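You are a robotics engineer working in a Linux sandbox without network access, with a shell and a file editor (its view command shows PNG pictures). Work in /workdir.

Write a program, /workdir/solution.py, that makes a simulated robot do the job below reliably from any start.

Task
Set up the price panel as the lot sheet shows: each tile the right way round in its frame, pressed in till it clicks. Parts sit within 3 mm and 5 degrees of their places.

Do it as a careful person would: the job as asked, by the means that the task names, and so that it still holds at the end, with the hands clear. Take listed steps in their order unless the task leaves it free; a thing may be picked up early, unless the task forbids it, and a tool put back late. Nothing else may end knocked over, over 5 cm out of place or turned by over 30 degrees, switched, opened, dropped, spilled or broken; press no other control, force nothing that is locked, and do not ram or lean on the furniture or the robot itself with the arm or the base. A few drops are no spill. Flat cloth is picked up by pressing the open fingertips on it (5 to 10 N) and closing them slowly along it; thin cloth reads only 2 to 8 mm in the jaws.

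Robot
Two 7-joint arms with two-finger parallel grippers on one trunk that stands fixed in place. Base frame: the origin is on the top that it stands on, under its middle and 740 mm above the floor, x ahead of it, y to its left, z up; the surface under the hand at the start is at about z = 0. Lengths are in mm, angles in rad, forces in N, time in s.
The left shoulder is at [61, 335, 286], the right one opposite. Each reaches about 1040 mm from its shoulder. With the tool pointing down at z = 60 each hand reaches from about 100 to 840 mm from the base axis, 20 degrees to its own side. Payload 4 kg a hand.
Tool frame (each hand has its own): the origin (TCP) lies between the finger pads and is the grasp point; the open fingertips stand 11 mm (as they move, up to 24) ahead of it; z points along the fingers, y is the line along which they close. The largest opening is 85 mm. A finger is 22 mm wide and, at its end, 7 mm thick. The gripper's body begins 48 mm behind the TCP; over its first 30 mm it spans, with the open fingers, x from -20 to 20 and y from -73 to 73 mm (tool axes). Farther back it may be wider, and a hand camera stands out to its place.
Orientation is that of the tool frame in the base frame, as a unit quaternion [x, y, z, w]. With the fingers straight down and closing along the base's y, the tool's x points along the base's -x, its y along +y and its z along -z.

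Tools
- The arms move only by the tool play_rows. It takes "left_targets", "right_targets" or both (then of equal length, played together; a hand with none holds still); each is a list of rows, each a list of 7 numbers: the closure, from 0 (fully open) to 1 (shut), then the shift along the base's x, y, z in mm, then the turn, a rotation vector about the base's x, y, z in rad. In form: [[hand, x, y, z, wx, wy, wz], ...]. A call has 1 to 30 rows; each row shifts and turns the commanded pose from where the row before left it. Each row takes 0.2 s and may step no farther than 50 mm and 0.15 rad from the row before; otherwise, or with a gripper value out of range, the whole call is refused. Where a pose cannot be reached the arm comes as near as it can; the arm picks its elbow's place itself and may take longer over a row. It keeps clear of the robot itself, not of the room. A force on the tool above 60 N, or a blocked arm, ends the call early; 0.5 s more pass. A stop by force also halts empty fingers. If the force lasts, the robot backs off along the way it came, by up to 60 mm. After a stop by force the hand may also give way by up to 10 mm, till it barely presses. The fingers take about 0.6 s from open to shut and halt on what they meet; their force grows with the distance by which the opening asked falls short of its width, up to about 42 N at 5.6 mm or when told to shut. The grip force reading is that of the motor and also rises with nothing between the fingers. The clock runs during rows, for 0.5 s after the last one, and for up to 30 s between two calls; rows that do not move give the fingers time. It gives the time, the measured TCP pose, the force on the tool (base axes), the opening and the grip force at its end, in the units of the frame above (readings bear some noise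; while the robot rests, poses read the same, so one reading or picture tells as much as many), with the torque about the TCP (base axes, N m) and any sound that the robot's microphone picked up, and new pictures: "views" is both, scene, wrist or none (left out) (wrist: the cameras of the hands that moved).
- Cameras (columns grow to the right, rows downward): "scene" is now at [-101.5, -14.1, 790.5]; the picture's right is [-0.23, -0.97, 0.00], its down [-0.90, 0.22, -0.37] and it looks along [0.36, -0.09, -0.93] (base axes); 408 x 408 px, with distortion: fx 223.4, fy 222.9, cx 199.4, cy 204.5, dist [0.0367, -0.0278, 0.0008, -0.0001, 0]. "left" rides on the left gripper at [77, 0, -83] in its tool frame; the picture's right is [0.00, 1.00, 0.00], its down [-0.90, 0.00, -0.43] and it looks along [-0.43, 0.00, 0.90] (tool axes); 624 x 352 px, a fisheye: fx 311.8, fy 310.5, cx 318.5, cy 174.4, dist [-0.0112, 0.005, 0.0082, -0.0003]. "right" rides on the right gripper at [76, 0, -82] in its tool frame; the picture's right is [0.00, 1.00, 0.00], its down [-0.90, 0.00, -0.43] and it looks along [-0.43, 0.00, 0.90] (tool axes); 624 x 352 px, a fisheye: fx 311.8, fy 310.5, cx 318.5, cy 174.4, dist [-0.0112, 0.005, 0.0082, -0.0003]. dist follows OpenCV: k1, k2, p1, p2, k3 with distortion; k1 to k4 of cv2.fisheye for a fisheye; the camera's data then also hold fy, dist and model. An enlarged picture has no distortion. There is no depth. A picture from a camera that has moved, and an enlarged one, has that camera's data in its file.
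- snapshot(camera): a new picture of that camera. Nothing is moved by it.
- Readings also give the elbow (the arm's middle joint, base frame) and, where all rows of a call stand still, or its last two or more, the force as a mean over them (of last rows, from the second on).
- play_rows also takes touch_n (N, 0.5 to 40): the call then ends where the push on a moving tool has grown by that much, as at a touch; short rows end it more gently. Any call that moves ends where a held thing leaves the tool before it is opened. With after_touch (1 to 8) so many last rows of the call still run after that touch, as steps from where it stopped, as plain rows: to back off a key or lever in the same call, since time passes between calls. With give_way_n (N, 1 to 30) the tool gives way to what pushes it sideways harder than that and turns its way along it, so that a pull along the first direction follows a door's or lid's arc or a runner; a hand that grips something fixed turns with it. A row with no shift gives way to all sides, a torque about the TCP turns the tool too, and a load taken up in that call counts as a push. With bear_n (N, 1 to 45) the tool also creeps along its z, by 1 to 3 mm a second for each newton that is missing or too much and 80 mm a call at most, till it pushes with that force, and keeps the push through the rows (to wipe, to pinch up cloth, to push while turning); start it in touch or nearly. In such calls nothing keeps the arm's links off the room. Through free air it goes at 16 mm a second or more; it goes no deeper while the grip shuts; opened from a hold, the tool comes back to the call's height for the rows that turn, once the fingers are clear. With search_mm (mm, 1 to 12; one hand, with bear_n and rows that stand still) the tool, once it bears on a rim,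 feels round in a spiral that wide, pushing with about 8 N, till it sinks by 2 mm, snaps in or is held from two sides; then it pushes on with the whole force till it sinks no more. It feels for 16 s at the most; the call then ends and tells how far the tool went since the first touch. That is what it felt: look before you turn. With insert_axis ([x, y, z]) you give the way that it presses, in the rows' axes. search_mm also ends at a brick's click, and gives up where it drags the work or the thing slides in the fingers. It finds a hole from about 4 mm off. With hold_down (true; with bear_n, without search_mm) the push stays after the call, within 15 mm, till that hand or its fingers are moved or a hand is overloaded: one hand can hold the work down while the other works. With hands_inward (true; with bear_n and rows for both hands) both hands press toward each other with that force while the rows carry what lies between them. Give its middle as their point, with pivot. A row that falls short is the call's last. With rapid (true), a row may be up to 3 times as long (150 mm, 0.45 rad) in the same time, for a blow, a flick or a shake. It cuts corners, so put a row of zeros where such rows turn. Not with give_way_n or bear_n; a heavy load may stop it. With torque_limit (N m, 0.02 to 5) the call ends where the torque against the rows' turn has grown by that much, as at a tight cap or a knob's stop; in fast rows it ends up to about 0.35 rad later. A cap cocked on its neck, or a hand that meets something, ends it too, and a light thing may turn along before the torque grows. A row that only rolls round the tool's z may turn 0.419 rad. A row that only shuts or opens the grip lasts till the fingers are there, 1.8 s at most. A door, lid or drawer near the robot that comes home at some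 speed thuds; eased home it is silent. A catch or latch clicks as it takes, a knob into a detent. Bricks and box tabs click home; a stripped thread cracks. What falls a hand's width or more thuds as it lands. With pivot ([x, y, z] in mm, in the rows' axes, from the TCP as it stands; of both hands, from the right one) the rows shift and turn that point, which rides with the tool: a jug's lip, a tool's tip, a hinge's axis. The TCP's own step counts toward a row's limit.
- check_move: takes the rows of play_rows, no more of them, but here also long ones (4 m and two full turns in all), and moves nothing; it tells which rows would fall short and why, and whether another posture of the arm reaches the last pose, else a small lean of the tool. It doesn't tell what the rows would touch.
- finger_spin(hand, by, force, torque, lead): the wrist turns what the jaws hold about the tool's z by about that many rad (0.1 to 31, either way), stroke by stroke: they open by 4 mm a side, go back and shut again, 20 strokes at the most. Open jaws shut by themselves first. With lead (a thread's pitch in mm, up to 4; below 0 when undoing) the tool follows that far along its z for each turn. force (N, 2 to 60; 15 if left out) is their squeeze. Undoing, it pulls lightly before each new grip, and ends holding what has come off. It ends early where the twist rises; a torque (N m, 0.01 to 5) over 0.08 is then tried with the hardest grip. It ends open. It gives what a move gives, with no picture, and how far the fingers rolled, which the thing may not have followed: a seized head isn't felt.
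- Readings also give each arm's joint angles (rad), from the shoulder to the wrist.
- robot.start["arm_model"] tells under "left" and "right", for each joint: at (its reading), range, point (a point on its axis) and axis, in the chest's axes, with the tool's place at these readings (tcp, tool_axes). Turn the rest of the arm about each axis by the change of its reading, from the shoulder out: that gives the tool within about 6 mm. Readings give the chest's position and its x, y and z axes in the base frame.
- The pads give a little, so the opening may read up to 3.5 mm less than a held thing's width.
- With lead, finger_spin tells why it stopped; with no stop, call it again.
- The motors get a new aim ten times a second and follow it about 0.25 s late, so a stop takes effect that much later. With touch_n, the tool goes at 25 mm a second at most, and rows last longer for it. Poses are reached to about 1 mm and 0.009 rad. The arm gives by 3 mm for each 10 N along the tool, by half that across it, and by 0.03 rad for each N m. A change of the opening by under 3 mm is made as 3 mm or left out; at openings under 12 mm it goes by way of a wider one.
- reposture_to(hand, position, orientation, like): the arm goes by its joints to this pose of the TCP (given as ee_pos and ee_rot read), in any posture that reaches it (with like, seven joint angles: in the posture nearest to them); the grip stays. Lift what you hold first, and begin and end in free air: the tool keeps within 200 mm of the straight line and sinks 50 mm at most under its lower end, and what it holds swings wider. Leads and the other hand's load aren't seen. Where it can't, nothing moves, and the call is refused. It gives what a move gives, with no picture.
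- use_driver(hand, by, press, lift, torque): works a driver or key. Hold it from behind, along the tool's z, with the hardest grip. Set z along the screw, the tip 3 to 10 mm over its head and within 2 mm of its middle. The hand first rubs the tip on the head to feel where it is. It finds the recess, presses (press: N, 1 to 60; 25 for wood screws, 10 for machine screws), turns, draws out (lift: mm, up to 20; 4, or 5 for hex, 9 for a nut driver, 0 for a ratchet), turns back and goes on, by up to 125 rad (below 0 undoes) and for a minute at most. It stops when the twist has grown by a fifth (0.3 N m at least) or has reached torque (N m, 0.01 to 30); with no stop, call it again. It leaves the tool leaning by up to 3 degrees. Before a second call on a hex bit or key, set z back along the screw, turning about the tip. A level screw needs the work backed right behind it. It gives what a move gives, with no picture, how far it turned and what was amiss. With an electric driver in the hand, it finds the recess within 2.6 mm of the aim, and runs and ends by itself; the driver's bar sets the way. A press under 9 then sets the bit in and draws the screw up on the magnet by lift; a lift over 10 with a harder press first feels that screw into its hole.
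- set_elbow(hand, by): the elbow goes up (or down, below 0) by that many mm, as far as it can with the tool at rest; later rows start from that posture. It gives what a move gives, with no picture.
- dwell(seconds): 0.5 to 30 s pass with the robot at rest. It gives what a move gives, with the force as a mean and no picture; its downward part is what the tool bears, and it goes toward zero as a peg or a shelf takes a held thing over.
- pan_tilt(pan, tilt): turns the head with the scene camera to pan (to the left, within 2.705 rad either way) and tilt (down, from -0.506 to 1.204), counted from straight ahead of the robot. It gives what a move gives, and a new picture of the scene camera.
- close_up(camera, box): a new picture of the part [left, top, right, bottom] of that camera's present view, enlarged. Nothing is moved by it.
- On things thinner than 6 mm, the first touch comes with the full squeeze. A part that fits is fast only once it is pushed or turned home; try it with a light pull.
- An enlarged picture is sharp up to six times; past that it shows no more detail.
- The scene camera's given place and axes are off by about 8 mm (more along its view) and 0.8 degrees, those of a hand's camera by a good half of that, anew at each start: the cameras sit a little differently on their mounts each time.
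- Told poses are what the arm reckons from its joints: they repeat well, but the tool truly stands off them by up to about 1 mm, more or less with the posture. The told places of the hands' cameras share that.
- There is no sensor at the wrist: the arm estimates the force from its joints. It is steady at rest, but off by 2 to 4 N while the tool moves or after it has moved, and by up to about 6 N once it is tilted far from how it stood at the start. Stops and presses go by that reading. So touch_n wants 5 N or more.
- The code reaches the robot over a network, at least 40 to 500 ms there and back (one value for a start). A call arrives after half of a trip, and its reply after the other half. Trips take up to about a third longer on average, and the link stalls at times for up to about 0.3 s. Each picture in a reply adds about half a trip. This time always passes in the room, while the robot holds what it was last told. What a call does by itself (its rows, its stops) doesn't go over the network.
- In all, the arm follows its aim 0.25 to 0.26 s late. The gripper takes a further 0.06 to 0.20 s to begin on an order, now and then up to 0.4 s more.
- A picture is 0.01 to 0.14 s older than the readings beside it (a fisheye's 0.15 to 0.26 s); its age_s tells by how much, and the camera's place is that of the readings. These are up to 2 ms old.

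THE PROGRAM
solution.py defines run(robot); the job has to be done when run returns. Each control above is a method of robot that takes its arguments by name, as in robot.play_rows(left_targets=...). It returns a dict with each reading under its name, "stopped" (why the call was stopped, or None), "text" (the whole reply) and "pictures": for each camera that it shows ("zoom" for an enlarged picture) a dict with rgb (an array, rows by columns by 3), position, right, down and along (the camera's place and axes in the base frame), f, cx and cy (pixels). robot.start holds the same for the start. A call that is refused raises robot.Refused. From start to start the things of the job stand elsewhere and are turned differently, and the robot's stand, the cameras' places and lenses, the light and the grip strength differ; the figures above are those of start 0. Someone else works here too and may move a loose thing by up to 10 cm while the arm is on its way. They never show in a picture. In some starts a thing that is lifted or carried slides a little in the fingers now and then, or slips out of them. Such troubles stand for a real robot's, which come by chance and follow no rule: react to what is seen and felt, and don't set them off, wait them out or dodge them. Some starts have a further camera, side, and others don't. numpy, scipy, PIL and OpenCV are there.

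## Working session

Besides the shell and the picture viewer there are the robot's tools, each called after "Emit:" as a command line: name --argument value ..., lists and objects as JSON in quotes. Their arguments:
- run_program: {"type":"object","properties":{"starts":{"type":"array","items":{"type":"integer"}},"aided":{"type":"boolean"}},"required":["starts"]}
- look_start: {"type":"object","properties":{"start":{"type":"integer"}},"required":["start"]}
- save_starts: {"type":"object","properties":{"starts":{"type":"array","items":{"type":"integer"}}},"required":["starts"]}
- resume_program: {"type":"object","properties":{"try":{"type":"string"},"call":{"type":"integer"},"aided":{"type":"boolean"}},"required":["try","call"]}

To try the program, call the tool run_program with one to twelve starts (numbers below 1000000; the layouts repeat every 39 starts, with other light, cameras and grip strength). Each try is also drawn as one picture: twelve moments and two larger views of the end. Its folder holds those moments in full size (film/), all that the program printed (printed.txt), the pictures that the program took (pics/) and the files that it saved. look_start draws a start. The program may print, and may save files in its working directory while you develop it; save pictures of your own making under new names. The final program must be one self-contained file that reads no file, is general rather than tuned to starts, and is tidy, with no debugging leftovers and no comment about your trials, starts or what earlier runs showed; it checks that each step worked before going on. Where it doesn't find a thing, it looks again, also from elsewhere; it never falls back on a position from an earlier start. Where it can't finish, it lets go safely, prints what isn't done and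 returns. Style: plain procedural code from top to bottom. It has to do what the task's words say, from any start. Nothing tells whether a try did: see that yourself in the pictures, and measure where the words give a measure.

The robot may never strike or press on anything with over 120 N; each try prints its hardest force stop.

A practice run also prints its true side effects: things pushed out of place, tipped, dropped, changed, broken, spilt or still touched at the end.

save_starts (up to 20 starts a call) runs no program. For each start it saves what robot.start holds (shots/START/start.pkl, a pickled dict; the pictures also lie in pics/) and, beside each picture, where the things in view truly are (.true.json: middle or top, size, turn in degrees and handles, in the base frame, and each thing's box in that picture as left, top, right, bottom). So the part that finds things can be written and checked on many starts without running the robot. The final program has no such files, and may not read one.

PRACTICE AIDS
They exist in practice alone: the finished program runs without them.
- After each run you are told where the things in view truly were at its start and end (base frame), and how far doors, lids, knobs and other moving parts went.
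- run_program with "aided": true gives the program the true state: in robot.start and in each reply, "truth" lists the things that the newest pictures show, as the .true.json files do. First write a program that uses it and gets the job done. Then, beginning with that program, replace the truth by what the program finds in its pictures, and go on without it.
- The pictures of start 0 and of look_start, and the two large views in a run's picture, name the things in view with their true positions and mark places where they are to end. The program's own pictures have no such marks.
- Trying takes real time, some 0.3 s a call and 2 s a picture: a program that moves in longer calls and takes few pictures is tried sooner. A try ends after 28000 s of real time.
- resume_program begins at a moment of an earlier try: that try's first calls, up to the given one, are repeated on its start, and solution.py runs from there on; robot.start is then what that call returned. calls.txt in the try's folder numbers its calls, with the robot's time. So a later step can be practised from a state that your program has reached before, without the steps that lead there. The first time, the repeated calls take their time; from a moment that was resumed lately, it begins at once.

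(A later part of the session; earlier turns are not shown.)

View /tmp/ends.png

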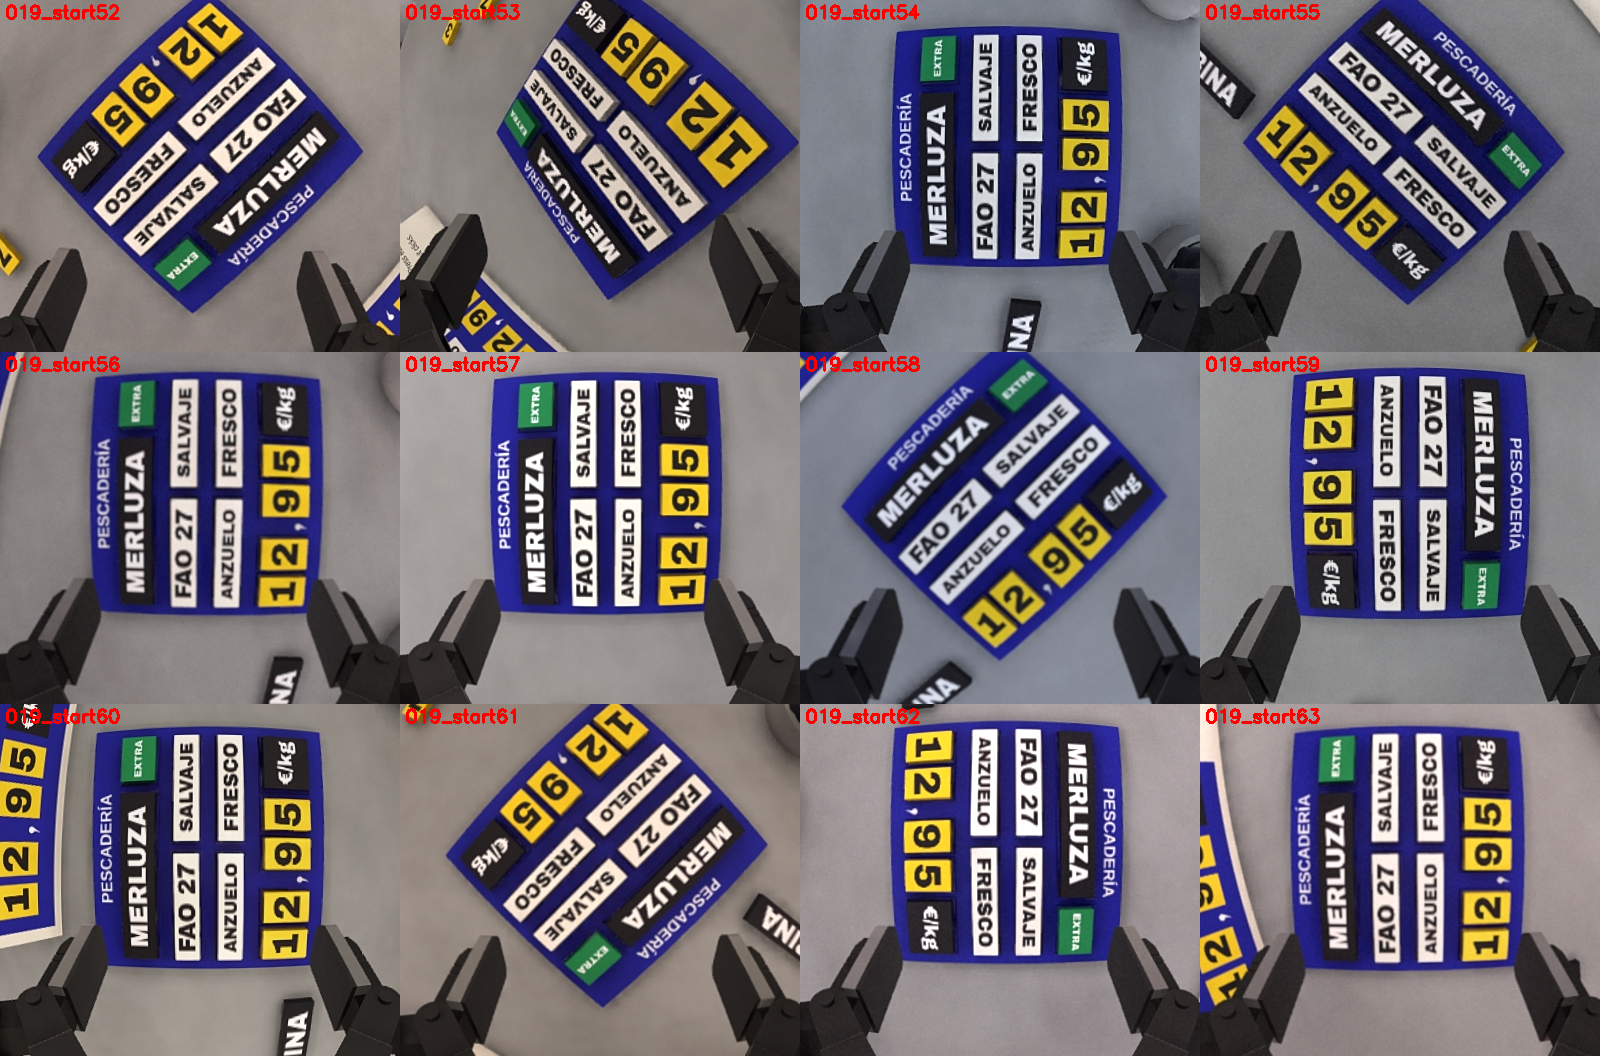

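Emit:
run_program --starts '[64,65,66,67,68,69,70,71]'

```text
start 64: the program ran to its end; ended at 749 s after 409 calls; force stops 0; side effects: none; picture: runs/020_start64/film.png
truly, at the start (base frame, mm): price panel middle [334.0, -113.0, 6.0], turned -179.0 degrees; hake tile middle [312.0, 127.0, 6.0], turned -90.0 degrees; grade tile middle [495.0, -451.0, 6.0], turned 155.0 degrees; northern zone tile middle [321.0, 337.0, 6.0], turned -92.0 degrees; wild caught tile middle [486.0, 163.0, 6.0], turned -176.0 degrees; line caught tile middle [435.0, 257.0, 6.0], turned 108.0 degrees; fresh tile middle [388.0, 127.0, 6.0], turned -95.0 degrees; number one tile middle [412.0, -451.0, 6.0], turned -6.0 degrees; number two tile middle [90.0, -445.0, 6.0], turned 102.0 degrees; number nine tile middle [298.0, -324.0, 6.0], turned 25.0 degrees; number five tile middle [138.0, -268.0, 6.0], turned -18.0 degrees; unit tile middle [451.0, -365.0, 6.0], turned -61.0 degrees; lot sheet middle [656.0, -150.0, 133.0], turned -89.0 degrees; sea bass tile middle [225.0, 140.0, 6.0], turned -90.0 degrees; number three tile middle [315.0, -470.0, 6.0], turned -91.0 degrees; number seven tile middle [230.0, -390.0, 6.0], turned -88.0 degrees
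truly, at the end (base frame, mm): price panel middle [336.0, -113.0, 6.0], turned -179.0 degrees; hake tile middle [366.0, -180.0, 14.0], turned -179.0 degrees; grade tile middle [249.0, -183.0, 14.0], turned -178.0 degrees; northern zone tile middle [395.0, -132.0, 14.0], turned -179.0 degrees; wild caught tile middle [278.0, -135.0, 14.0], turned -178.0 degrees; line caught tile middle [393.0, -90.0, 14.0], turned -179.0 degrees; fresh tile middle [277.0, -93.0, 14.0], turned -178.0 degrees; number one tile middle [430.0, -34.0, 14.0], turned -179.0 degrees; number two tile middle [392.0, -35.0, 14.0], turned -179.0 degrees; number nine tile middle [340.0, -36.0, 14.0], turned -178.0 degrees; number five tile middle [302.0, -37.0, 14.0], turned -178.0 degrees; unit tile middle [250.0, -39.0, 14.0], turned -178.0 degrees; lot sheet middle [656.0, -150.0, 133.0], turned -89.0 degrees; sea bass tile middle [226.0, 140.0, 6.0], turned -90.0 degrees; number seven tile middle [230.0, -390.0, 6.0], turned -88.0 degrees; number three tile middle [315.0, -470.0, 6.0], turned -91.0 degrees
The sheet shows: MERLUZA, EXTRA, FAO 27, SALVAJE, ANZUELO, FRESCO, 1, 2, 9, 5, EUR/kg
All tiles are pressed into their frames.

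start 65: the program ran to its end; ended at 689 s after 378 calls; force stops 0; side effects: none; picture: runs/020_start65/film.png
truly, at the start (base frame, mm): price panel middle [275.0, -160.0, 6.0], turned -90.0 degrees; hake tile middle [297.0, 131.0, 6.0], turned -80.0 degrees; grade tile middle [404.0, -440.0, 6.0], turned -120.0 degrees; northern zone tile middle [404.0, 353.0, 6.0], turned 38.0 degrees; wild caught tile middle [483.0, 71.0, 6.0], turned -166.0 degrees; line caught tile middle [529.0, 225.0, 6.0], turned 120.0 degrees; fresh tile middle [383.0, 77.0, 6.0], turned 75.0 degrees; number one tile middle [284.0, -459.0, 6.0], turned -54.0 degrees; number nine tile middle [256.0, -346.0, 6.0], turned -140.0 degrees; number five tile middle [111.0, -150.0, 6.0], turned -163.0 degrees; unit tile middle [380.0, -337.0, 6.0], turned -127.0 degrees; lot sheet middle [571.0, -253.0, 133.0], turned -97.0 degrees; number three tile middle [265.0, -520.0, 6.0], turned -91.0 degrees; number seven tile middle [180.0, -440.0, 6.0], turned -88.0 degrees; sea bass tile middle [175.0, 90.0, 6.0], turned -90.0 degrees
truly, at the end (base frame, mm): price panel middle [275.0, -160.0, 6.0], turned -90.0 degrees; hake tile middle [343.0, -131.0, 14.0], turned -90.0 degrees; grade tile middle [343.0, -248.0, 14.0], turned -90.0 degrees; northern zone tile middle [296.0, -102.0, 14.0], turned -90.0 degrees; wild caught tile middle [296.0, -219.0, 14.0], turned -90.0 degrees; line caught tile middle [254.0, -102.0, 14.0], turned -90.0 degrees; fresh tile middle [254.0, -219.0, 14.0], turned -90.0 degrees; number one tile middle [199.0, -64.0, 14.0], turned -90.0 degrees; number two tile middle [199.0, -102.0, 14.0], turned -90.0 degrees; number nine tile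 middle [199.0, -154.0, 14.0], turned -90.0 degrees; number five tile middle [199.0, -192.0, 14.0], turned -90.0 degrees; unit tile middle [199.0, -244.0, 14.0], turned -90.0 degrees; sea bass tile middle [175.0, 90.0, 6.0], turned -90.0 degrees; lot sheet middle [571.0, -253.0, 133.0], turned -97.0 degrees; number seven tile middle [180.0, -440.0, 6.0], turned -88.0 degrees
The sheet shows: MERLUZA, EXTRA, FAO 27, SALVAJE, ANZUELO, FRESCO, 1, 2, 9, 5, EUR/kg
All tiles are pressed into their frames.

start 66: the program ran to its end; ended at 626 s after 366 calls; force stops 0; side effects: none; picture: runs/020_start66/film.png
truly, at the start (base frame, mm): price panel middle [248.0, 13.0, 6.0], turned -129.0 degrees; hake tile middle [392.0, 241.0, 6.0], turned -137.0 degrees; grade tile middle [149.0, -241.0, 6.0], turned -159.0 degrees; northern zone tile middle [653.0, 409.0, 6.0], turned 133.0 degrees; wild caught tile middle [523.0, -21.0, 6.0], turned 146.0 degrees; line caught tile middle [584.0, 155.0, 6.0], turned -139.0 degrees; fresh tile middle [455.0, 182.0, 6.0], turned -107.0 degrees; number one tile middle [9.0, -137.0, 6.0], turned -9.0 degrees; number two tile middle [-133.0, -269.0, 6.0], turned -139.0 degrees; number nine tile middle [56.0, 92.0, 6.0], turned -101.0 degrees; number five tile middle [-69.0, 137.0, 6.0], turned -99.0 degrees; unit tile middle [121.0, -160.0, 6.0], turned -100.0 degrees; central zone tile middle [449.0, 414.0, 6.0], turned -137.0 degrees; sea bass tile middle [329.0, 294.0, 6.0], turned -135.0 degrees; lot sheet middle [381.0, -286.0, 133.0], turned -130.0 degrees
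truly, at the end (base frame, mm): price panel middle [249.0, 13.0, 6.0], turned -129.0 degrees; hake tile middle [320.0, -7.0, 14.0], turned -129.0 degrees; grade tile middle [246.0, -98.0, 14.0], turned -129.0 degrees; northern zone tile middle [302.0, 46.0, 14.0], turned -129.0 degrees; wild caught tile middle [228.0, -45.0, 14.0], turned -129.0 degrees; line caught tile middle [269.0, 72.0, 14.0], turned -129.0 degrees; fresh tile middle [195.0, -19.0, 14.0], turned -129.0 degrees; number one tile middle [250.0, 136.0, 14.0], turned -129.0 degrees; number two tile middle [226.0, 106.0, 14.0], turned -129.0 degrees; number nine tile middle [193.0, 66.0, 14.0], turned -129.0 degrees; number five tile middle [170.0, 37.0, 14.0], turned -129.0 degrees; unit tile middle [137.0, -4.0, 14.0], turned -129.0 degrees; number seven tile middle [-42.0, -85.0, 6.0], turned -133.0 degrees; lot sheet middle [381.0, -286.0, 133.0], turned -130.0 degrees; sea bass tile middle [329.0, 294.0, 6.0], turned -135.0 degrees; number three tile middle [-39.0, -202.0, 6.0], turned -136.0 degrees
The sheet shows: MERLUZA, EXTRA, FAO 27, SALVAJE, ANZUELO, FRESCO, 1, 2, 9, 5, EUR/kg
All tiles are pressed into their frames.

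start 67: the program ran to its end; ended at 1117 s after 761 calls; force stops 0; side effects: none; picture: runs/020_start67/film.png
truly, at the start (base frame, mm): price panel middle [249.0, -215.0, 6.0], turned -87.0 degrees; hake tile middle [254.0, 65.0, 6.0], turned -97.0 degrees; grade tile middle [413.0, -527.0, 6.0], turned -113.0 degrees; northern zone tile middle [209.0, 331.0, 6.0], turned 12.0 degrees; wild caught tile middle [444.0, 42.0, 6.0], turned -82.0 degrees; line caught tile middle [363.0, 161.0, 6.0], turned 92.0 degrees; fresh tile middle [351.0, 36.0, 6.0], turned -93.0 degrees; number one tile middle [339.0, -532.0, 6.0], turned -103.0 degrees; number two tile middle [107.0, -498.0, 6.0], turned 41.0 degrees; number nine tile middle [315.0, -396.0, 6.0], turned 178.0 degrees; number five tile middle [233.0, -427.0, 6.0], turned -55.0 degrees; unit tile middle [426.0, -269.0, 6.0], turned 68.0 degrees; lot sheet middle [635.0, -303.0, 133.0], turned -100.0 degrees; number three tile middle [265.0, -570.0, 6.0], turned -91.0 degrees; number seven tile middle [180.0, -490.0, 6.0], turned -88.0 degrees
truly, at the end (base frame, mm): price panel middle [249.0, -215.0, 6.0], turned -88.0 degrees; hake tile middle [316.0, -183.0, 14.0], turned -87.0 degrees; grade tile middle [321.0, -300.0, 14.0], turned -87.0 degrees; northern zone tile middle [267.0, -155.0, 14.0], turned -88.0 degrees; wild caught tile middle [272.0, -272.0, 14.0], turned -88.0 degrees; line caught tile middle [225.0, -157.0, 14.0], turned -88.0 degrees; fresh tile middle [230.0, -274.0, 14.0], turned -88.0 degrees; number one tile middle [169.0, -122.0, 14.0], turned -88.0 degrees; number two tile middle [170.0, -160.0, 14.0], turned -88.0 degrees; number nine tile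 middle [173.0, -212.0, 14.0], turned -88.0 degrees; number five tile middle [174.0, -250.0, 14.0], turned -88.0 degrees; unit tile middle [177.0, -302.0, 15.0], turned -88.0 degrees; sea bass tile middle [175.0, 40.0, 6.0], turned -90.0 degrees; number seven tile middle [180.0, -490.0, 6.0], turned -88.0 degrees; lot sheet middle [635.0, -303.0, 133.0], turned -100.0 degrees; central zone tile middle [175.0, 210.0, 6.0], turned -93.0 degrees
The sheet shows: MERLUZA, EXTRA, FAO 27, SALVAJE, ANZUELO, FRESCO, 1, 2, 9, 5, EUR/kg
Not done: EUR/kg is not in its frame

start 68: the program ran to its end; ended at 570 s after 340 calls; force stops 0; side effects: none; picture: runs/020_start68/film.png
truly, at the start (base frame, mm): price panel middle [307.0, -145.0, 6.0], turned -94.0 degrees; hake tile middle [280.0, 104.0, 6.0], turned -86.0 degrees; grade tile middle [474.0, -438.0, 6.0], turned 38.0 degrees; northern zone tile middle [275.0, 301.0, 6.0], turned -82.0 degrees; wild caught tile middle [500.0, 70.0, 6.0], turned -162.0 degrees; line caught tile middle [473.0, 239.0, 6.0], turned 149.0 degrees; fresh tile middle [356.0, 137.0, 6.0], turned 103.0 degrees; number one tile middle [402.0, -417.0, 6.0], turned -117.0 degrees; number two tile middle [309.0, -610.0, 6.0], turned 32.0 degrees; number nine tile middle [378.0, -349.0, 6.0], turned 82.0 degrees; number five tile middle [99.0, -232.0, 6.0], turned 121.0 degrees; unit tile middle [494.0, -320.0, 6.0], turned 103.0 degrees; lot sheet middle [644.0, -251.0, 133.0], turned -92.0 degrees; sea bass tile middle [225.0, 90.0, 6.0], turned -90.0 degrees; central zone tile middle [225.0, 260.0, 6.0], turned -93.0 degrees; number seven tile middle [230.0, -440.0, 6.0], turned -88.0 degrees
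truly, at the end (base frame, mm): price panel middle [308.0, -144.0, 6.0], turned -94.0 degrees; hake tile middle [378.0, -120.0, 14.0], turned -94.0 degrees; grade tile middle [369.0, -237.0, 14.0], turned -94.0 degrees; northern zone tile middle [333.0, -87.0, 14.0], turned -94.0 degrees; wild caught tile middle [324.0, -204.0, 14.0], turned -94.0 degrees; line caught tile middle [291.0, -84.0, 14.0], turned -94.0 degrees; fresh tile middle [282.0, -201.0, 14.0], turned -94.0 degrees; number one tile middle [239.0, -43.0, 14.0], turned -94.0 degrees; number two tile middle [236.0, -81.0, 14.0], turned -94.0 degrees; number nine tile middle [232.0, -133.0, 14.0], turned -94.0 degrees; number five tile middle [230.0, -171.0, 14.0], turned -94.0 degrees; unit tile middle [226.0, -223.0, 14.0], turned -94.0 degrees; sea bass tile middle [225.0, 90.0, 6.0], turned -90.0 degrees; lot sheet middle [644.0, -251.0, 133.0], turned -92.0 degrees; number seven tile middle [230.0, -440.0, 6.0], turned -88.0 degrees
The sheet shows: MERLUZA, EXTRA, FAO 27, SALVAJE, ANZUELO, FRESCO, 1, 2, 9, 5, EUR/kg
All tiles are pressed into their frames.

start 69: the program ran to its end; ended at 619 s after 363 calls; force stops 0; side effects: none; picture: runs/020_start69/film.png
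truly, at the start (base frame, mm): price panel middle [289.0, -148.0, 6.0], turned -91.0 degrees; hake tile middle [252.0, 86.0, 6.0], turned -87.0 degrees; grade tile middle [354.0, -490.0, 6.0], turned -61.0 degrees; northern zone tile middle [366.0, 285.0, 6.0], turned -68.0 degrees; wild caught tile middle [494.0, 146.0, 6.0], turned 82.0 degrees; line caught tile middle [381.0, 150.0, 6.0], turned -67.0 degrees; fresh tile middle [393.0, 35.0, 6.0], turned -170.0 degrees; number one tile middle [261.0, -440.0, 6.0], turned 84.0 degrees; number two tile middle [312.0, -578.0, 6.0], turned -111.0 degrees; number nine tile middle [307.0, -326.0, 6.0], turned 170.0 degrees; number five tile middle [222.0, -324.0, 6.0], turned -114.0 degrees; unit tile middle [393.0, -350.0, 6.0], turned -129.0 degrees; lot sheet middle [597.0, -237.0, 133.0], turned -100.0 degrees; number three tile middle [265.0, -520.0, 6.0], turned -91.0 degrees; number seven tile middle [180.0, -440.0, 6.0], turned -88.0 degrees
truly, at the end (base frame, mm): price panel middle [289.0, -148.0, 6.0], turned -91.0 degrees; hake tile middle [358.0, -120.0, 14.0], turned -91.0 degrees; grade tile middle [356.0, -237.0, 14.0], turned -91.0 degrees; northern zone tile middle [311.0, -90.0, 14.0], turned -91.0 degrees; wild caught tile middle [310.0, -207.0, 14.0], turned -91.0 degrees; line caught tile middle [269.0, -89.0, 14.0], turned -91.0 degrees; fresh tile middle [268.0, -206.0, 14.0], turned -91.0 degrees; number one tile middle [215.0, -51.0, 14.0], turned -91.0 degrees; number two tile middle [214.0, -89.0, 14.0], turned -91.0 degrees; number nine tile middle [214.0, -141.0, 14.0], turned -91.0 degrees; number five tile middle [213.0, -179.0, 14.0], turned -91.0 degrees; unit tile middle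 [212.0, -231.0, 14.0], turned -91.0 degrees; sea bass tile middle [175.0, 90.0, 6.0], turned -90.0 degrees; lot sheet middle [597.0, -237.0, 133.0], turned -100.0 degrees; number three tile middle [265.0, -520.0, 6.0], turned -91.0 degrees
The sheet shows: MERLUZA, EXTRA, FAO 27, SALVAJE, ANZUELO, FRESCO, 1, 2, 9, 5, EUR/kg
All tiles are pressed into their frames.

start 70: the program ran to its end; ended at 682 s after 412 calls; force stops 0; side effects: none; picture: runs/020_start70/film.png
truly, at the start (base frame, mm): price panel middle [380.0, -106.0, 6.0], turned 98.0 degrees; hake tile middle [312.0, 141.0, 6.0], turned -90.0 degrees; grade tile middle [515.0, -387.0, 6.0], turned 172.0 degrees; northern zone tile middle [291.0, 326.0, 6.0], turned -75.0 degrees; wild caught tile middle [535.0, 216.0, 6.0], turned 95.0 degrees; line caught tile middle [428.0, 283.0, 6.0], turned 125.0 degrees; fresh tile middle [434.0, 112.0, 6.0], turned -105.0 degrees; number one tile middle [422.0, -369.0, 6.0], turned -70.0 degrees; number two tile middle [179.0, -476.0, 6.0], turned 99.0 degrees; number nine tile middle [286.0, -321.0, 6.0], turned -16.0 degrees; number five tile middle [153.0, -189.0, 6.0], turned -48.0 degrees; unit tile middle [410.0, -298.0, 6.0], turned -97.0 degrees; lot sheet middle [683.0, -165.0, 133.0], turned -96.0 degrees; number three tile middle [315.0, -470.0, 6.0], turned -91.0 degrees; number seven tile middle [230.0, -390.0, 6.0], turned -88.0 degrees; sea bass tile middle [225.0, 140.0, 6.0], turned -90.0 degrees
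truly, at the end (base frame, mm): price panel middle [381.0, -108.0, 6.0], turned 98.0 degrees; hake tile middle [318.0, -146.0, 14.0], turned 98.0 degrees; grade tile middle [302.0, -30.0, 14.0], turned 98.0 degrees; northern zone tile middle [369.0, -168.0, 14.0], turned 98.0 degrees; wild caught tile middle [352.0, -53.0, 14.0], turned 98.0 degrees; line caught tile middle [410.0, -163.0, 14.0], turned 98.0 degrees; fresh tile middle [394.0, -47.0, 14.0], turned 98.0 degrees; number one tile middle [470.0, -192.0, 14.0], turned 98.0 degrees; number two tile middle [465.0, -154.0, 14.0], turned 98.0 degrees; number nine tile middle [457.0, -103.0, 14.0], turned 98.0 degrees; number five tile middle [452.0, -65.0, 14.0], turned 98.0 degrees; unit tile middle [445.0, -14.0, 14.0], turned 98.0 degrees; lot sheet middle [683.0, -165.0, 133.0], turned -96.0 degrees; number seven tile middle [230.0, -390.0, 6.0], turned -88.0 degrees; number three tile middle [315.0, -470.0, 6.0], turned -91.0 degrees; sea bass tile middle [225.0, 140.0, 6.0], turned -90.0 degrees
The sheet shows: MERLUZA, EXTRA, FAO 27, SALVAJE, ANZUELO, FRESCO, 1, 2, 9, 5, EUR/kg
2 has slipped out of the fingers
All tiles are pressed into their frames.

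start 71: the program ran to its end; ended at 706 s after 379 calls; force stops 0; side effects: none; picture: runs/020_start71/film.png
truly, at the start (base frame, mm): price panel middle [257.0, -78.0, 6.0], turned 0.0 degrees; hake tile middle [290.0, 143.0, 6.0], turned -94.0 degrees; grade tile middle [523.0, -308.0, 6.0], turned 168.0 degrees; northern zone tile middle [331.0, 295.0, 6.0], turned -115.0 degrees; wild caught tile middle [487.0, 0.0, 6.0], turned -34.0 degrees; line caught tile middle [532.0, 312.0, 6.0], turned -108.0 degrees; fresh tile middle [480.0, 110.0, 6.0], turned -75.0 degrees; number one tile middle [328.0, -388.0, 6.0], turned -154.0 degrees; number two tile middle [69.0, -418.0, 6.0], turned -110.0 degrees; number nine tile middle [273.0, -237.0, 6.0], turned -98.0 degrees; number five tile middle [110.0, -231.0, 6.0], turned -96.0 degrees; unit tile middle [439.0, -271.0, 6.0], turned 23.0 degrees; lot sheet middle [688.0, -123.0, 133.0], turned -89.0 degrees; central zone tile middle [225.0, 310.0, 6.0], turned -93.0 degrees; sea bass tile middle [225.0, 140.0, 6.0], turned -90.0 degrees; number seven tile middle [230.0, -390.0, 6.0], turned -88.0 degrees
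truly, at the end (base frame, mm): price panel middle [256.0, -75.0, 6.0], turned 0.0 degrees; hake tile middle [227.0, -7.0, 14.0], turned 0.0 degrees; grade tile middle [344.0, -8.0, 14.0], turned 0.0 degrees; northern zone tile middle [197.0, -54.0, 14.0], turned 0.0 degrees; wild caught tile middle [314.0, -55.0, 14.0], turned 0.0 degrees; line caught tile middle [197.0, -96.0, 14.0], turned 0.0 degrees; fresh tile middle [314.0, -97.0, 14.0], turned 0.0 degrees; number one tile middle [159.0, -151.0, 14.0], turned 0.0 degrees; number two tile middle [197.0, -151.0, 14.0], turned 0.0 degrees; number nine tile middle [249.0, -151.0, 14.0], turned 0.0 degrees; number five tile middle [287.0, -151.0, 14.0], turned 1.0 degrees; unit tile middle [339.0, -152.0, 14.0], turned 0.0 degrees; sea bass tile middle [225.0, 140.0, 6.0], turned -90.0 degrees; central zone tile middle [225.0, 310.0, 6.0], turned -93.0 degrees; lot sheet middle [688.0, -123.0, 133.0], turned -89.0 degrees
The sheet shows: MERLUZA, EXTRA, FAO 27, SALVAJE, ANZUELO, FRESCO, 1, 2, 9, 5, EUR/kg
All tiles are pressed into their frames.
```

```bash
cd /workdir && awk '{printf "%s:%s:%s  ", $1,$2,substr($4,1,5)} END{print ""}' runs/020_start67/calls.txt | fold -w 220 | tail -45; ls runs/020_start67/pics | wc -l; ls runs/020_start67/pics | grep png | tr '\n' ' '; cat dev/views.py; cat dev/parts/80_dev*
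```

```text
ay_  192:325.8:dwell  193:325.9:snaps  194:328.6:close  195:332.0:repos  196:338.1:repos  197:339.3:play_  198:340.4:dwell  199:340.5:snaps  200:341.5:close  201:342.6:play_  202:343.4:play_  203:344.2:play_  204:345.6:p
lay_  205:347.3:play_  206:348.1:play_  207:348.9:repos  208:350.0:dwell  209:350.1:snaps  210:350.3:close  211:351.2:play_  212:352.2:play_  213:353.0:play_  214:355.2:play_  215:356.2:play_  216:357.0:play_  217:358.4:
play_  218:366.7:repos  219:368.1:play_  220:369.2:dwell  221:369.3:snaps  222:371.8:close  223:375.7:repos  224:381.1:repos  225:382.3:play_  226:383.4:dwell  227:383.5:snaps  228:384.6:close  229:385.7:play_  230:386.4
:play_  231:387.9:play_  232:389.6:play_  233:390.4:play_  234:391.2:repos  235:392.3:dwell  236:392.4:snaps  237:392.5:close  238:393.6:play_  239:395.8:play_  240:396.8:play_  241:397.5:play_  242:398.8:play_  243:406.
9:repos  244:408.4:play_  245:409.4:dwell  246:409.6:snaps  247:412.3:close  248:415.6:repos  249:422.4:repos  250:423.6:play_  251:424.7:dwell  252:424.8:snaps  253:425.9:close  254:427.1:play_  255:428.5:play_  256:430
.2:play_  257:431.2:play_  258:432.0:repos  259:433.1:dwell  260:433.2:snaps  261:433.3:close  262:434.4:play_  263:435.2:play_  264:436.0:play_  265:438.1:play_  266:439.1:play_  267:439.9:play_  268:441.3:play_  269:44
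9.5:repos  270:450.9:play_  271:452.0:dwell  272:452.1:snaps  273:454.7:close  274:457.9:repos  275:467.5:repos  276:468.7:play_  277:469.8:dwell  278:469.9:snaps  279:471.0:close  280:472.1:play_  281:472.9:play_  282:4
73.7:play_  283:475.1:play_  284:476.6:play_  285:477.4:play_  286:478.2:repos  287:479.3:dwell  288:479.4:snaps  289:479.5:close  290:480.6:play_  291:481.4:play_  292:482.2:play_  293:484.4:play_  294:485.4:play_  295:
486.2:play_  296:487.6:play_  297:491.1:repos  298:493.6:repos  299:496.0:repos  300:498.4:repos  301:500.8:repos  302:503.3:repos  303:504.5:play_  304:505.6:dwell  305:505.7:snaps  306:507.6:play_  307:509.1:play_  308
:510.5:play_  309:511.5:play_  310:514.0:repos  311:515.0:dwell  312:515.1:snaps  313:515.3:close  314:516.3:play_  315:517.0:play_  316:517.9:play_  317:519.4:play_  318:520.4:play_  319:521.2:play_  320:522.4:play_  32
1:523.4:repos  322:525.9:play_  323:528.3:play_  324:529.3:play_  325:532.3:repos  326:533.7:play_  327:534.8:dwell  328:534.9:snaps  329:537.2:play_  330:538.0:play_  331:538.7:play_  332:539.9:play_  333:541.4:play_  3
34:542.4:play_  335:545.1:repos  336:547.8:repos  337:548.9:dwell  338:549.0:snaps  339:549.1:close  340:550.1:play_  341:550.9:play_  342:551.7:play_  343:553.5:play_  344:554.7:play_  345:555.5:play_  346:558.0:repos  
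347:560.5:repos  348:563.0:repos  349:565.4:repos  350:567.8:repos  351:570.1:repos  352:573.0:play_  353:575.4:play_  354:576.4:play_  355:579.6:repos  356:582.2:repos  357:584.6:repos  358:586.8:repos  359:589.0:repos 
 360:591.2:repos  361:592.2:play_  362:593.4:dwell  363:593.4:snaps  364:595.0:play_  365:595.8:play_  366:596.6:play_  367:597.8:play_  368:598.8:play_  369:599.8:play_  370:602.7:repos  371:605.5:repos  372:606.6:dwell
  373:606.7:snaps  374:606.9:close  375:607.8:play_  376:608.6:play_  377:609.5:play_  378:611.4:play_  379:612.4:play_  380:613.2:play_  381:614.4:play_  382:615.3:repos  383:618.0:play_  384:620.4:play_  385:621.4:play
_  386:624.8:repos  387:626.0:play_  388:627.1:dwell  389:627.2:snaps  390:629.1:play_  391:629.9:play_  392:630.6:play_  393:631.9:play_  394:633.4:play_  395:634.3:play_  396:637.0:repos  397:639.4:repos  398:640.5:dwe
ll  399:640.6:snaps  400:640.8:close  401:641.7:play_  402:642.5:play_  403:643.3:play_  404:645.3:play_  405:646.3:play_  406:647.0:play_  407:649.5:repos  408:652.0:repos  409:654.4:repos  410:656.8:repos  411:659.2:re
pos  412:661.5:repos  413:664.4:play_  414:666.8:play_  415:667.8:play_  416:671.3:repos  417:673.8:repos  418:675.0:play_  419:676.1:dwell  420:676.2:snaps  421:677.7:play_  422:678.5:play_  423:679.9:play_  424:681.4:p
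lay_  425:682.5:play_  426:683.8:repos  427:684.9:repos  428:686.2:repos  429:688.0:repos  430:689.6:repos  431:691.4:repos  432:692.5:dwell  433:692.6:snaps  434:692.7:close  435:693.8:play_  436:694.6:play_  437:695.4:
play_  438:697.6:play_  439:698.8:play_  440:699.8:play_  441:701.0:play_  442:703.1:repos  443:706.1:play_  444:708.5:play_  445:709.5:play_  446:712.3:repos  447:714.1:repos  448:717.0:repos  449:725.6:repos  450:734.1
:repos  451:737.3:repos  452:738.1:play_  453:739.2:dwell  454:739.3:snaps  455:740.9:play_  456:741.7:play_  457:742.5:play_  458:743.9:play_  459:745.4:play_  460:746.4:play_  461:750.6:repos  462:754.9:repos  463:756.
0:dwell  464:756.1:snaps  465:756.3:close  466:757.2:play_  467:758.0:play_  468:758.8:play_  469:760.7:play_  470:761.7:play_  471:762.5:play_  472:764.8:repos  473:767.0:repos  474:769.3:repos  475:771.3:repos  476:773
.8:repos  477:775.7:repos  478:778.0:repos  479:781.0:play_  480:783.4:play_  481:784.4:play_  482:786.4:repos  483:787.8:play_  484:788.9:dwell  485:789.0:snaps  486:792.6:repos  487:793.7:dwell  488:793.8:snaps  489:79
5.5:close  490:797.2:play_  491:798.3:repos  492:799.9:play_  493:801.0:dwell  494:801.1:snaps  495:802.9:close  496:806.9:repos  497:808.0:play_  498:809.1:dwell  499:809.2:snaps  500:809.7:close  501:810.8:play_  502:8
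11.6:play_  503:812.4:play_  504:813.6:play_  505:815.1:play_  506:815.9:play_  507:817.5:repos  508:818.6:dwell  509:818.7:snaps  510:818.8:close  511:819.8:play_  512:820.6:play_  513:821.4:play_  514:823.5:play_  515:
824.8:play_  516:825.5:play_  517:827.0:play_  518:830.9:repos  519:832.3:play_  520:833.4:dwell  521:833.5:snaps  522:835.3:close  523:839.3:repos  524:840.3:play_  525:841.4:dwell  526:841.5:snaps  527:842.0:close  528
:843.2:play_  529:844.0:play_  530:844.8:play_  531:846.9:play_  532:848.6:play_  533:849.4:play_  534:850.4:repos  535:851.5:dwell  536:851.6:snaps  537:851.8:close  538:852.7:play_  539:854.3:play_  540:855.1:play_  54
1:857.3:play_  542:858.3:play_  543:859.2:play_  544:860.5:play_  545:864.2:repos  546:865.6:play_  547:866.7:dwell  548:866.8:snaps  549:868.7:close  550:872.6:repos  551:873.6:play_  552:874.7:dwell  553:874.8:snaps  5
54:875.2:close  555:876.3:play_  556:877.1:play_  557:877.9:play_  558:879.1:play_  559:880.6:play_  560:881.4:play_  561:882.2:repos  562:883.3:dwell  563:883.4:snaps  564:883.6:close  565:884.5:play_  566:885.5:play_  
567:886.3:play_  568:888.6:play_  569:889.6:play_  570:890.4:play_  571:891.6:play_  572:895.4:repos  573:896.8:play_  574:897.8:dwell  575:897.9:snaps  576:899.7:close  577:903.6:repos  578:904.8:play_  579:905.9:dwell 
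 580:906.0:snaps  581:906.5:close  582:907.6:play_  583:908.4:play_  584:909.5:play_  585:911.0:play_  586:912.6:play_  587:914.2:repos  588:915.3:dwell  589:915.4:snaps  590:915.6:close  591:916.5:play_  592:917.3:play_
  593:918.1:play_  594:920.4:play_  595:921.5:play_  596:922.4:play_  597:923.6:play_  598:927.3:repos  599:928.9:play_  600:930.0:dwell  601:930.1:snaps  602:931.8:close  603:935.7:repos  604:936.9:play_  605:938.0:dwel
l  606:938.1:snaps  607:938.6:close  608:939.6:play_  609:940.5:play_  610:941.3:play_  611:942.7:play_  612:944.4:play_  613:945.2:play_  614:946.1:repos  615:947.2:dwell  616:947.3:snaps  617:947.4:close  618:948.4:pla
y_  619:950.7:play_  620:951.7:play_  621:952.5:play_  622:955.2:repos  623:956.4:play_  624:957.5:dwell  625:957.5:snaps  626:959.6:play_  627:962.8:repos  628:964.2:play_  629:965.3:dwell  630:965.4:snaps  631:967.1:cl
ose  632:971.0:repos  633:972.2:play_  634:973.3:dwell  635:973.4:snaps  636:973.9:close  637:975.0:play_  638:975.8:play_  639:976.7:play_  640:977.9:play_  641:979.4:play_  642:980.3:play_  643:981.2:repos  644:982.3:d
well  645:982.4:snaps  646:982.5:close  647:983.5:play_  648:984.2:play_  649:985.1:play_  650:987.4:play_  651:988.4:play_  652:989.2:play_  653:990.4:play_  654:994.1:repos  655:995.5:play_  656:996.6:dwell  657:996.7:
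snaps  658:998.5:close  659:1002.6:repos  660:1003.8:play_  661:1004.9:dwell  662:1005.0:snaps  663:1005.5:close  664:1006.7:play_  665:1007.5:play_  666:1008.9:play_  667:1010.5:play_  668:1011.4:play_  669:1012.3:repos
  670:1013.4:dwell  671:1013.5:snaps  672:1013.6:close  673:1014.6:play_  674:1015.4:play_  675:1016.1:play_  676:1018.3:play_  677:1019.3:play_  678:1020.1:play_  679:1021.5:play_  680:1025.3:repos  681:1026.8:play_  68
2:1028.0:dwell  683:1028.0:snaps  684:1029.8:close  685:1033.7:repos  686:1034.9:play_  687:1036.0:dwell  688:1036.1:snaps  689:1036.6:close  690:1037.7:play_  691:1038.5:play_  692:1039.3:play_  693:1040.5:play_  694:10
42.0:play_  695:1042.8:play_  696:1043.8:repos  697:1044.9:dwell  698:1045.0:snaps  699:1045.1:close  700:1046.1:play_  701:1046.8:play_  702:1047.7:play_  703:1049.9:play_  704:1050.9:play_  705:1051.7:play_  706:1052.9
:play_  707:1056.7:repos  708:1058.5:play_  709:1059.6:dwell  710:1059.7:snaps  711:1061.3:close  712:1065.2:repos  713:1066.4:play_  714:1067.5:dwell  715:1067.6:snaps  716:1068.1:close  717:1069.2:play_  718:1070.6:pla
y_  719:1072.3:play_  720:1073.3:play_  721:1074.2:repos  722:1075.3:dwell  723:1075.4:snaps  724:1075.5:close  725:1076.5:play_  726:1077.3:play_  727:1078.1:play_  728:1080.3:play_  729:1081.3:play_  730:1082.0:play_  
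731:1083.3:play_  732:1087.0:repos  733:1088.4:play_  734:1089.5:dwell  735:1089.6:snaps  736:1091.2:close  737:1095.1:repos  738:1096.3:play_  739:1097.4:dwell  740:1097.5:snaps  741:1098.0:close  742:1099.0:play_  743:
1099.8:play_  744:1101.0:play_  745:1102.7:play_  746:1103.5:play_  747:1104.4:repos  748:1105.5:dwell  749:1105.6:snaps  750:1105.7:close  751:1106.7:play_  752:1107.5:play_  753:1108.2:play_  754:1110.3:play_  755:1111
.3:play_  756:1112.1:play_  757:1114.8:repos  758:1116.0:play_  759:1117.1:dwell  760:1117.2:snaps  
284
000_left.png 000_right.png 000_scene.png 004_left.png 006_right.png 010_left.png 014_right.png 018_left.png 026_left.png 030_left.png 034_left.png 042_right.png 046_right.png 050_right.png 054_right.png 055_zoom.png 060_right.png 065_right.png 069_right.png 073_right.png 078_right.png 088_right.png 090_zoom.png 114_left.png 124_left.png 125_zoom.png 143_left.png 153_left.png 154_zoom.png 172_left.png 182_left.png 183_zoom.png 197_left.png 215_left.png 216_zoom.png 228_left.png 229_zoom.png 235_left.png 236_zoom.png 245_left.png 246_zoom.png 258_left.png 259_zoom.png 265_left.png 266_zoom.png 274_left.png 275_zoom.png 285_left.png 286_zoom.png 291_left.png 292_zoom.png 300_left.png 301_zoom.png 313_left.png 314_zoom.png 319_left.png 320_zoom.png 330_left.png 331_zoom.png 348_right.png 355_right.png 356_zoom.png 372_right.png 382_right.png 383_zoom.png 409_right.png 419_right.png 420_zoom.png 436_right.png 446_right.png 447_zoom.png 468_left.png 481_left.png 482_zoom.png 504_right.png 514_right.png 515_zoom.png 536_left.png 539_left.png 540_zoom.png 545_left.png 546_zoom.png 550_left.png 551_zoom.png 561_left.png 562_zoom.png 573_left.png 574_zoom.png 578_left.png 579_zoom.png 588_left.png 589_zoom.png 601_left.png 602_zoom.png 606_left.png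 607_zoom.png 616_left.png 617_zoom.png 628_left.png 629_zoom.png 634_left.png 635_zoom.png 643_left.png 644_zoom.png 655_left.png 656_zoom.png 660_left.png 661_zoom.png 670_left.png 671_zoom.png 680_left.png 685_left.png 686_zoom.png 690_left.png 691_zoom.png 700_left.png 701_zoom.png 712_left.png 713_zoom.png 718_left.png 719_zoom.png 727_left.png 728_zoom.png 739_left.png 740_zoom.png 744_left.png 745_zoom.png 754_left.png 755_zoom.png 767_left.png 768_zoom.png 772_left.png 773_zoom.png 780_left.png 781_zoom.png 792_left.png 793_zoom.png 797_left.png 798_zoom.png 806_left.png 807_zoom.png 818_left.png import sys,pickle; sys.path.insert(0,'/workdir/dev')
from vis import *
np.set_printoptions(precision=3,suppress=True,linewidth=170)
def load(run,k):
    d=pickle.load(open(f'/workdir/runs/{run}/views/{k:03d}.pkl','rb'))
    d['rgb']=cv2.imdecode(d['rgb'],1).astype(np.float32); d['grey']=d['rgb'][...,:2].mean(2)
    return SimpleNamespace(**d)
def save(v,path,scale=2):
    cv2.imwrite(path,cv2.resize(v.rgb[...,::-1].clip(0,255).astype(np.uint8),None,fx=scale,fy=scale,interpolation=cv2.INTER_CUBIC))
def sheet(run,ks,path,cols=3):
    ims=[]
    for k in ks:
        v=load(run,k); im=v.rgb[...,::-1].astype(np.uint8)
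        if im.shape[0]!=352:
            s=min(352/im.shape[0],624/im.shape[1]); r=cv2.resize(im,None,fx=s,fy=s,interpolation=cv2.INTER_AREA); im=np.zeros((352,624,3),np.uint8); im[:r.shape[0],:r.shape[1]]=r
        im=im.copy(); cv2.putText(im,f'{k} t={v.t}',(5,20),0,.6,(0,0,255),2); ims.append(im)
    while len(ims)%cols: ims.append(ims[0]*0)
    cv2.imwrite(path,np.vstack([np.hstack(ims[i:i+cols]) for i in range(0,len(ims),cols)]))
if __name__=='__main__':
    sheet(sys.argv[1],[int(a) for a in sys.argv[2:]],'/tmp/sheet.png',3 if len(sys.argv)>6 else 2)
import pickle, os  #DEV
np.set_printoptions(suppress=True, linewidth=200, legacy='1.25')  #DEV
def keep(rig, view):  #DEV
    rig.kept = getattr(rig, "kept", 0) + 1  #DEV
    os.makedirs("views", exist_ok=True)  #DEV
    d = {**vars(view), "rgb": view.rgb.astype(np.uint8), "grey": None, "t": rig.reading["t"], "panel": rig.panel, "sheet": rig.sheet, "seated": dict(rig.seated), "in_hand": dict(rig.in_hand), "tools": {h: tool_pose(rig, h) for h in HANDS}, "tiles": {n: t.pose for n, t in rig.tiles.items()}}  #DEV
    d["rgb"] = cv2.imencode(".png", d["rgb"])[1]  #DEV
    pickle.dump(d, open(f"views/{rig.kept:03d}.pkl", "wb"))  #DEV
    print(f"[v{rig.kept}]", end="")  #DEV
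TRUE_NAMES = {'hake tile':'MERLUZA','sea bass tile':'LUBINA','grade tile':'EXTRA','northern zone tile':'FAO 27','central zone tile':'FAO 34','wild caught tile':'SALVAJE','line caught tile':'ANZUELO','fresh tile':'FRESCO','number one tile':'1','number two tile':'2','number three tile':'3','number five tile':'5','number seven tile':'7','number nine tile':'9','unit tile':'EUR/kg'}  #DEV
TRUTH = {}  #DEV
def spy(reply):  #DEV
    for t in reply.get("truth") or []: TRUTH[TRUE_NAMES.get(t["name"], t["name"])] = t  #DEV
    return reply  #DEV
def true_error(rig, name, pose):  #DEV
    t = TRUTH.get(name)  #DEV
    if t is None or "centre" not in t: return ""  #DEV
    e = pose[:3, 3] - t["centre"] - np.array([0, 0, (5 if t['centre'][2] == 6 else 5.5) if name in TILES else 2 if "panel" in name else -133])  #DEV
    return f"ERR {e.round(1).tolist()} {(np.degrees(yaw_of(pose)) - t['yaw'] + 180) % 360 - 180:.1f} tilt {t.get('tilt')}"  #DEV
STATS = []  #DEV
ONLY = []  #DEV
DROPS = []  #DEV
def test_drop(rig, hand, name, span):  #DEV
    if len(rig.seated) not in DROPS: return False  #DEV
    DROPS.remove(len(rig.seated))  #DEV
    r = np.random.default_rng(int(abs(rig.panel[0, 3]) * 10) + len(rig.seated))  #DEV
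    tool = tool_pose(rig, hand)  #DEV
    k = r.choice([0.15, 0.3, 0.6]); target = shifted(tool, (*r.uniform(-40, 40, 2) * k, 0))  #DEV
    target[:3, :3] = make_pose(turn=(0, 0, k * r.uniform(-0.5, 0.5)))[:3, :3] @ tool[:3, :3]  #DEV
    glide(rig, hand, target)  #DEV
    set_opening(rig, hand, span + 10); lift(rig, hand, 8); set_opening(rig, hand, 0); rig.slipped = True  #DEV
    print("  TEST DROP", name)  #DEV
    return True  #DEV
import builtins  #DEV
def print(*a, **k):  #DEV
    with open("log.txt", "a") as f: builtins.print(*a, **k, file=f)  #DEV
    if a and str(a[0]).startswith(("All tiles", "Not done")): builtins.print(*a)  #DEV
```

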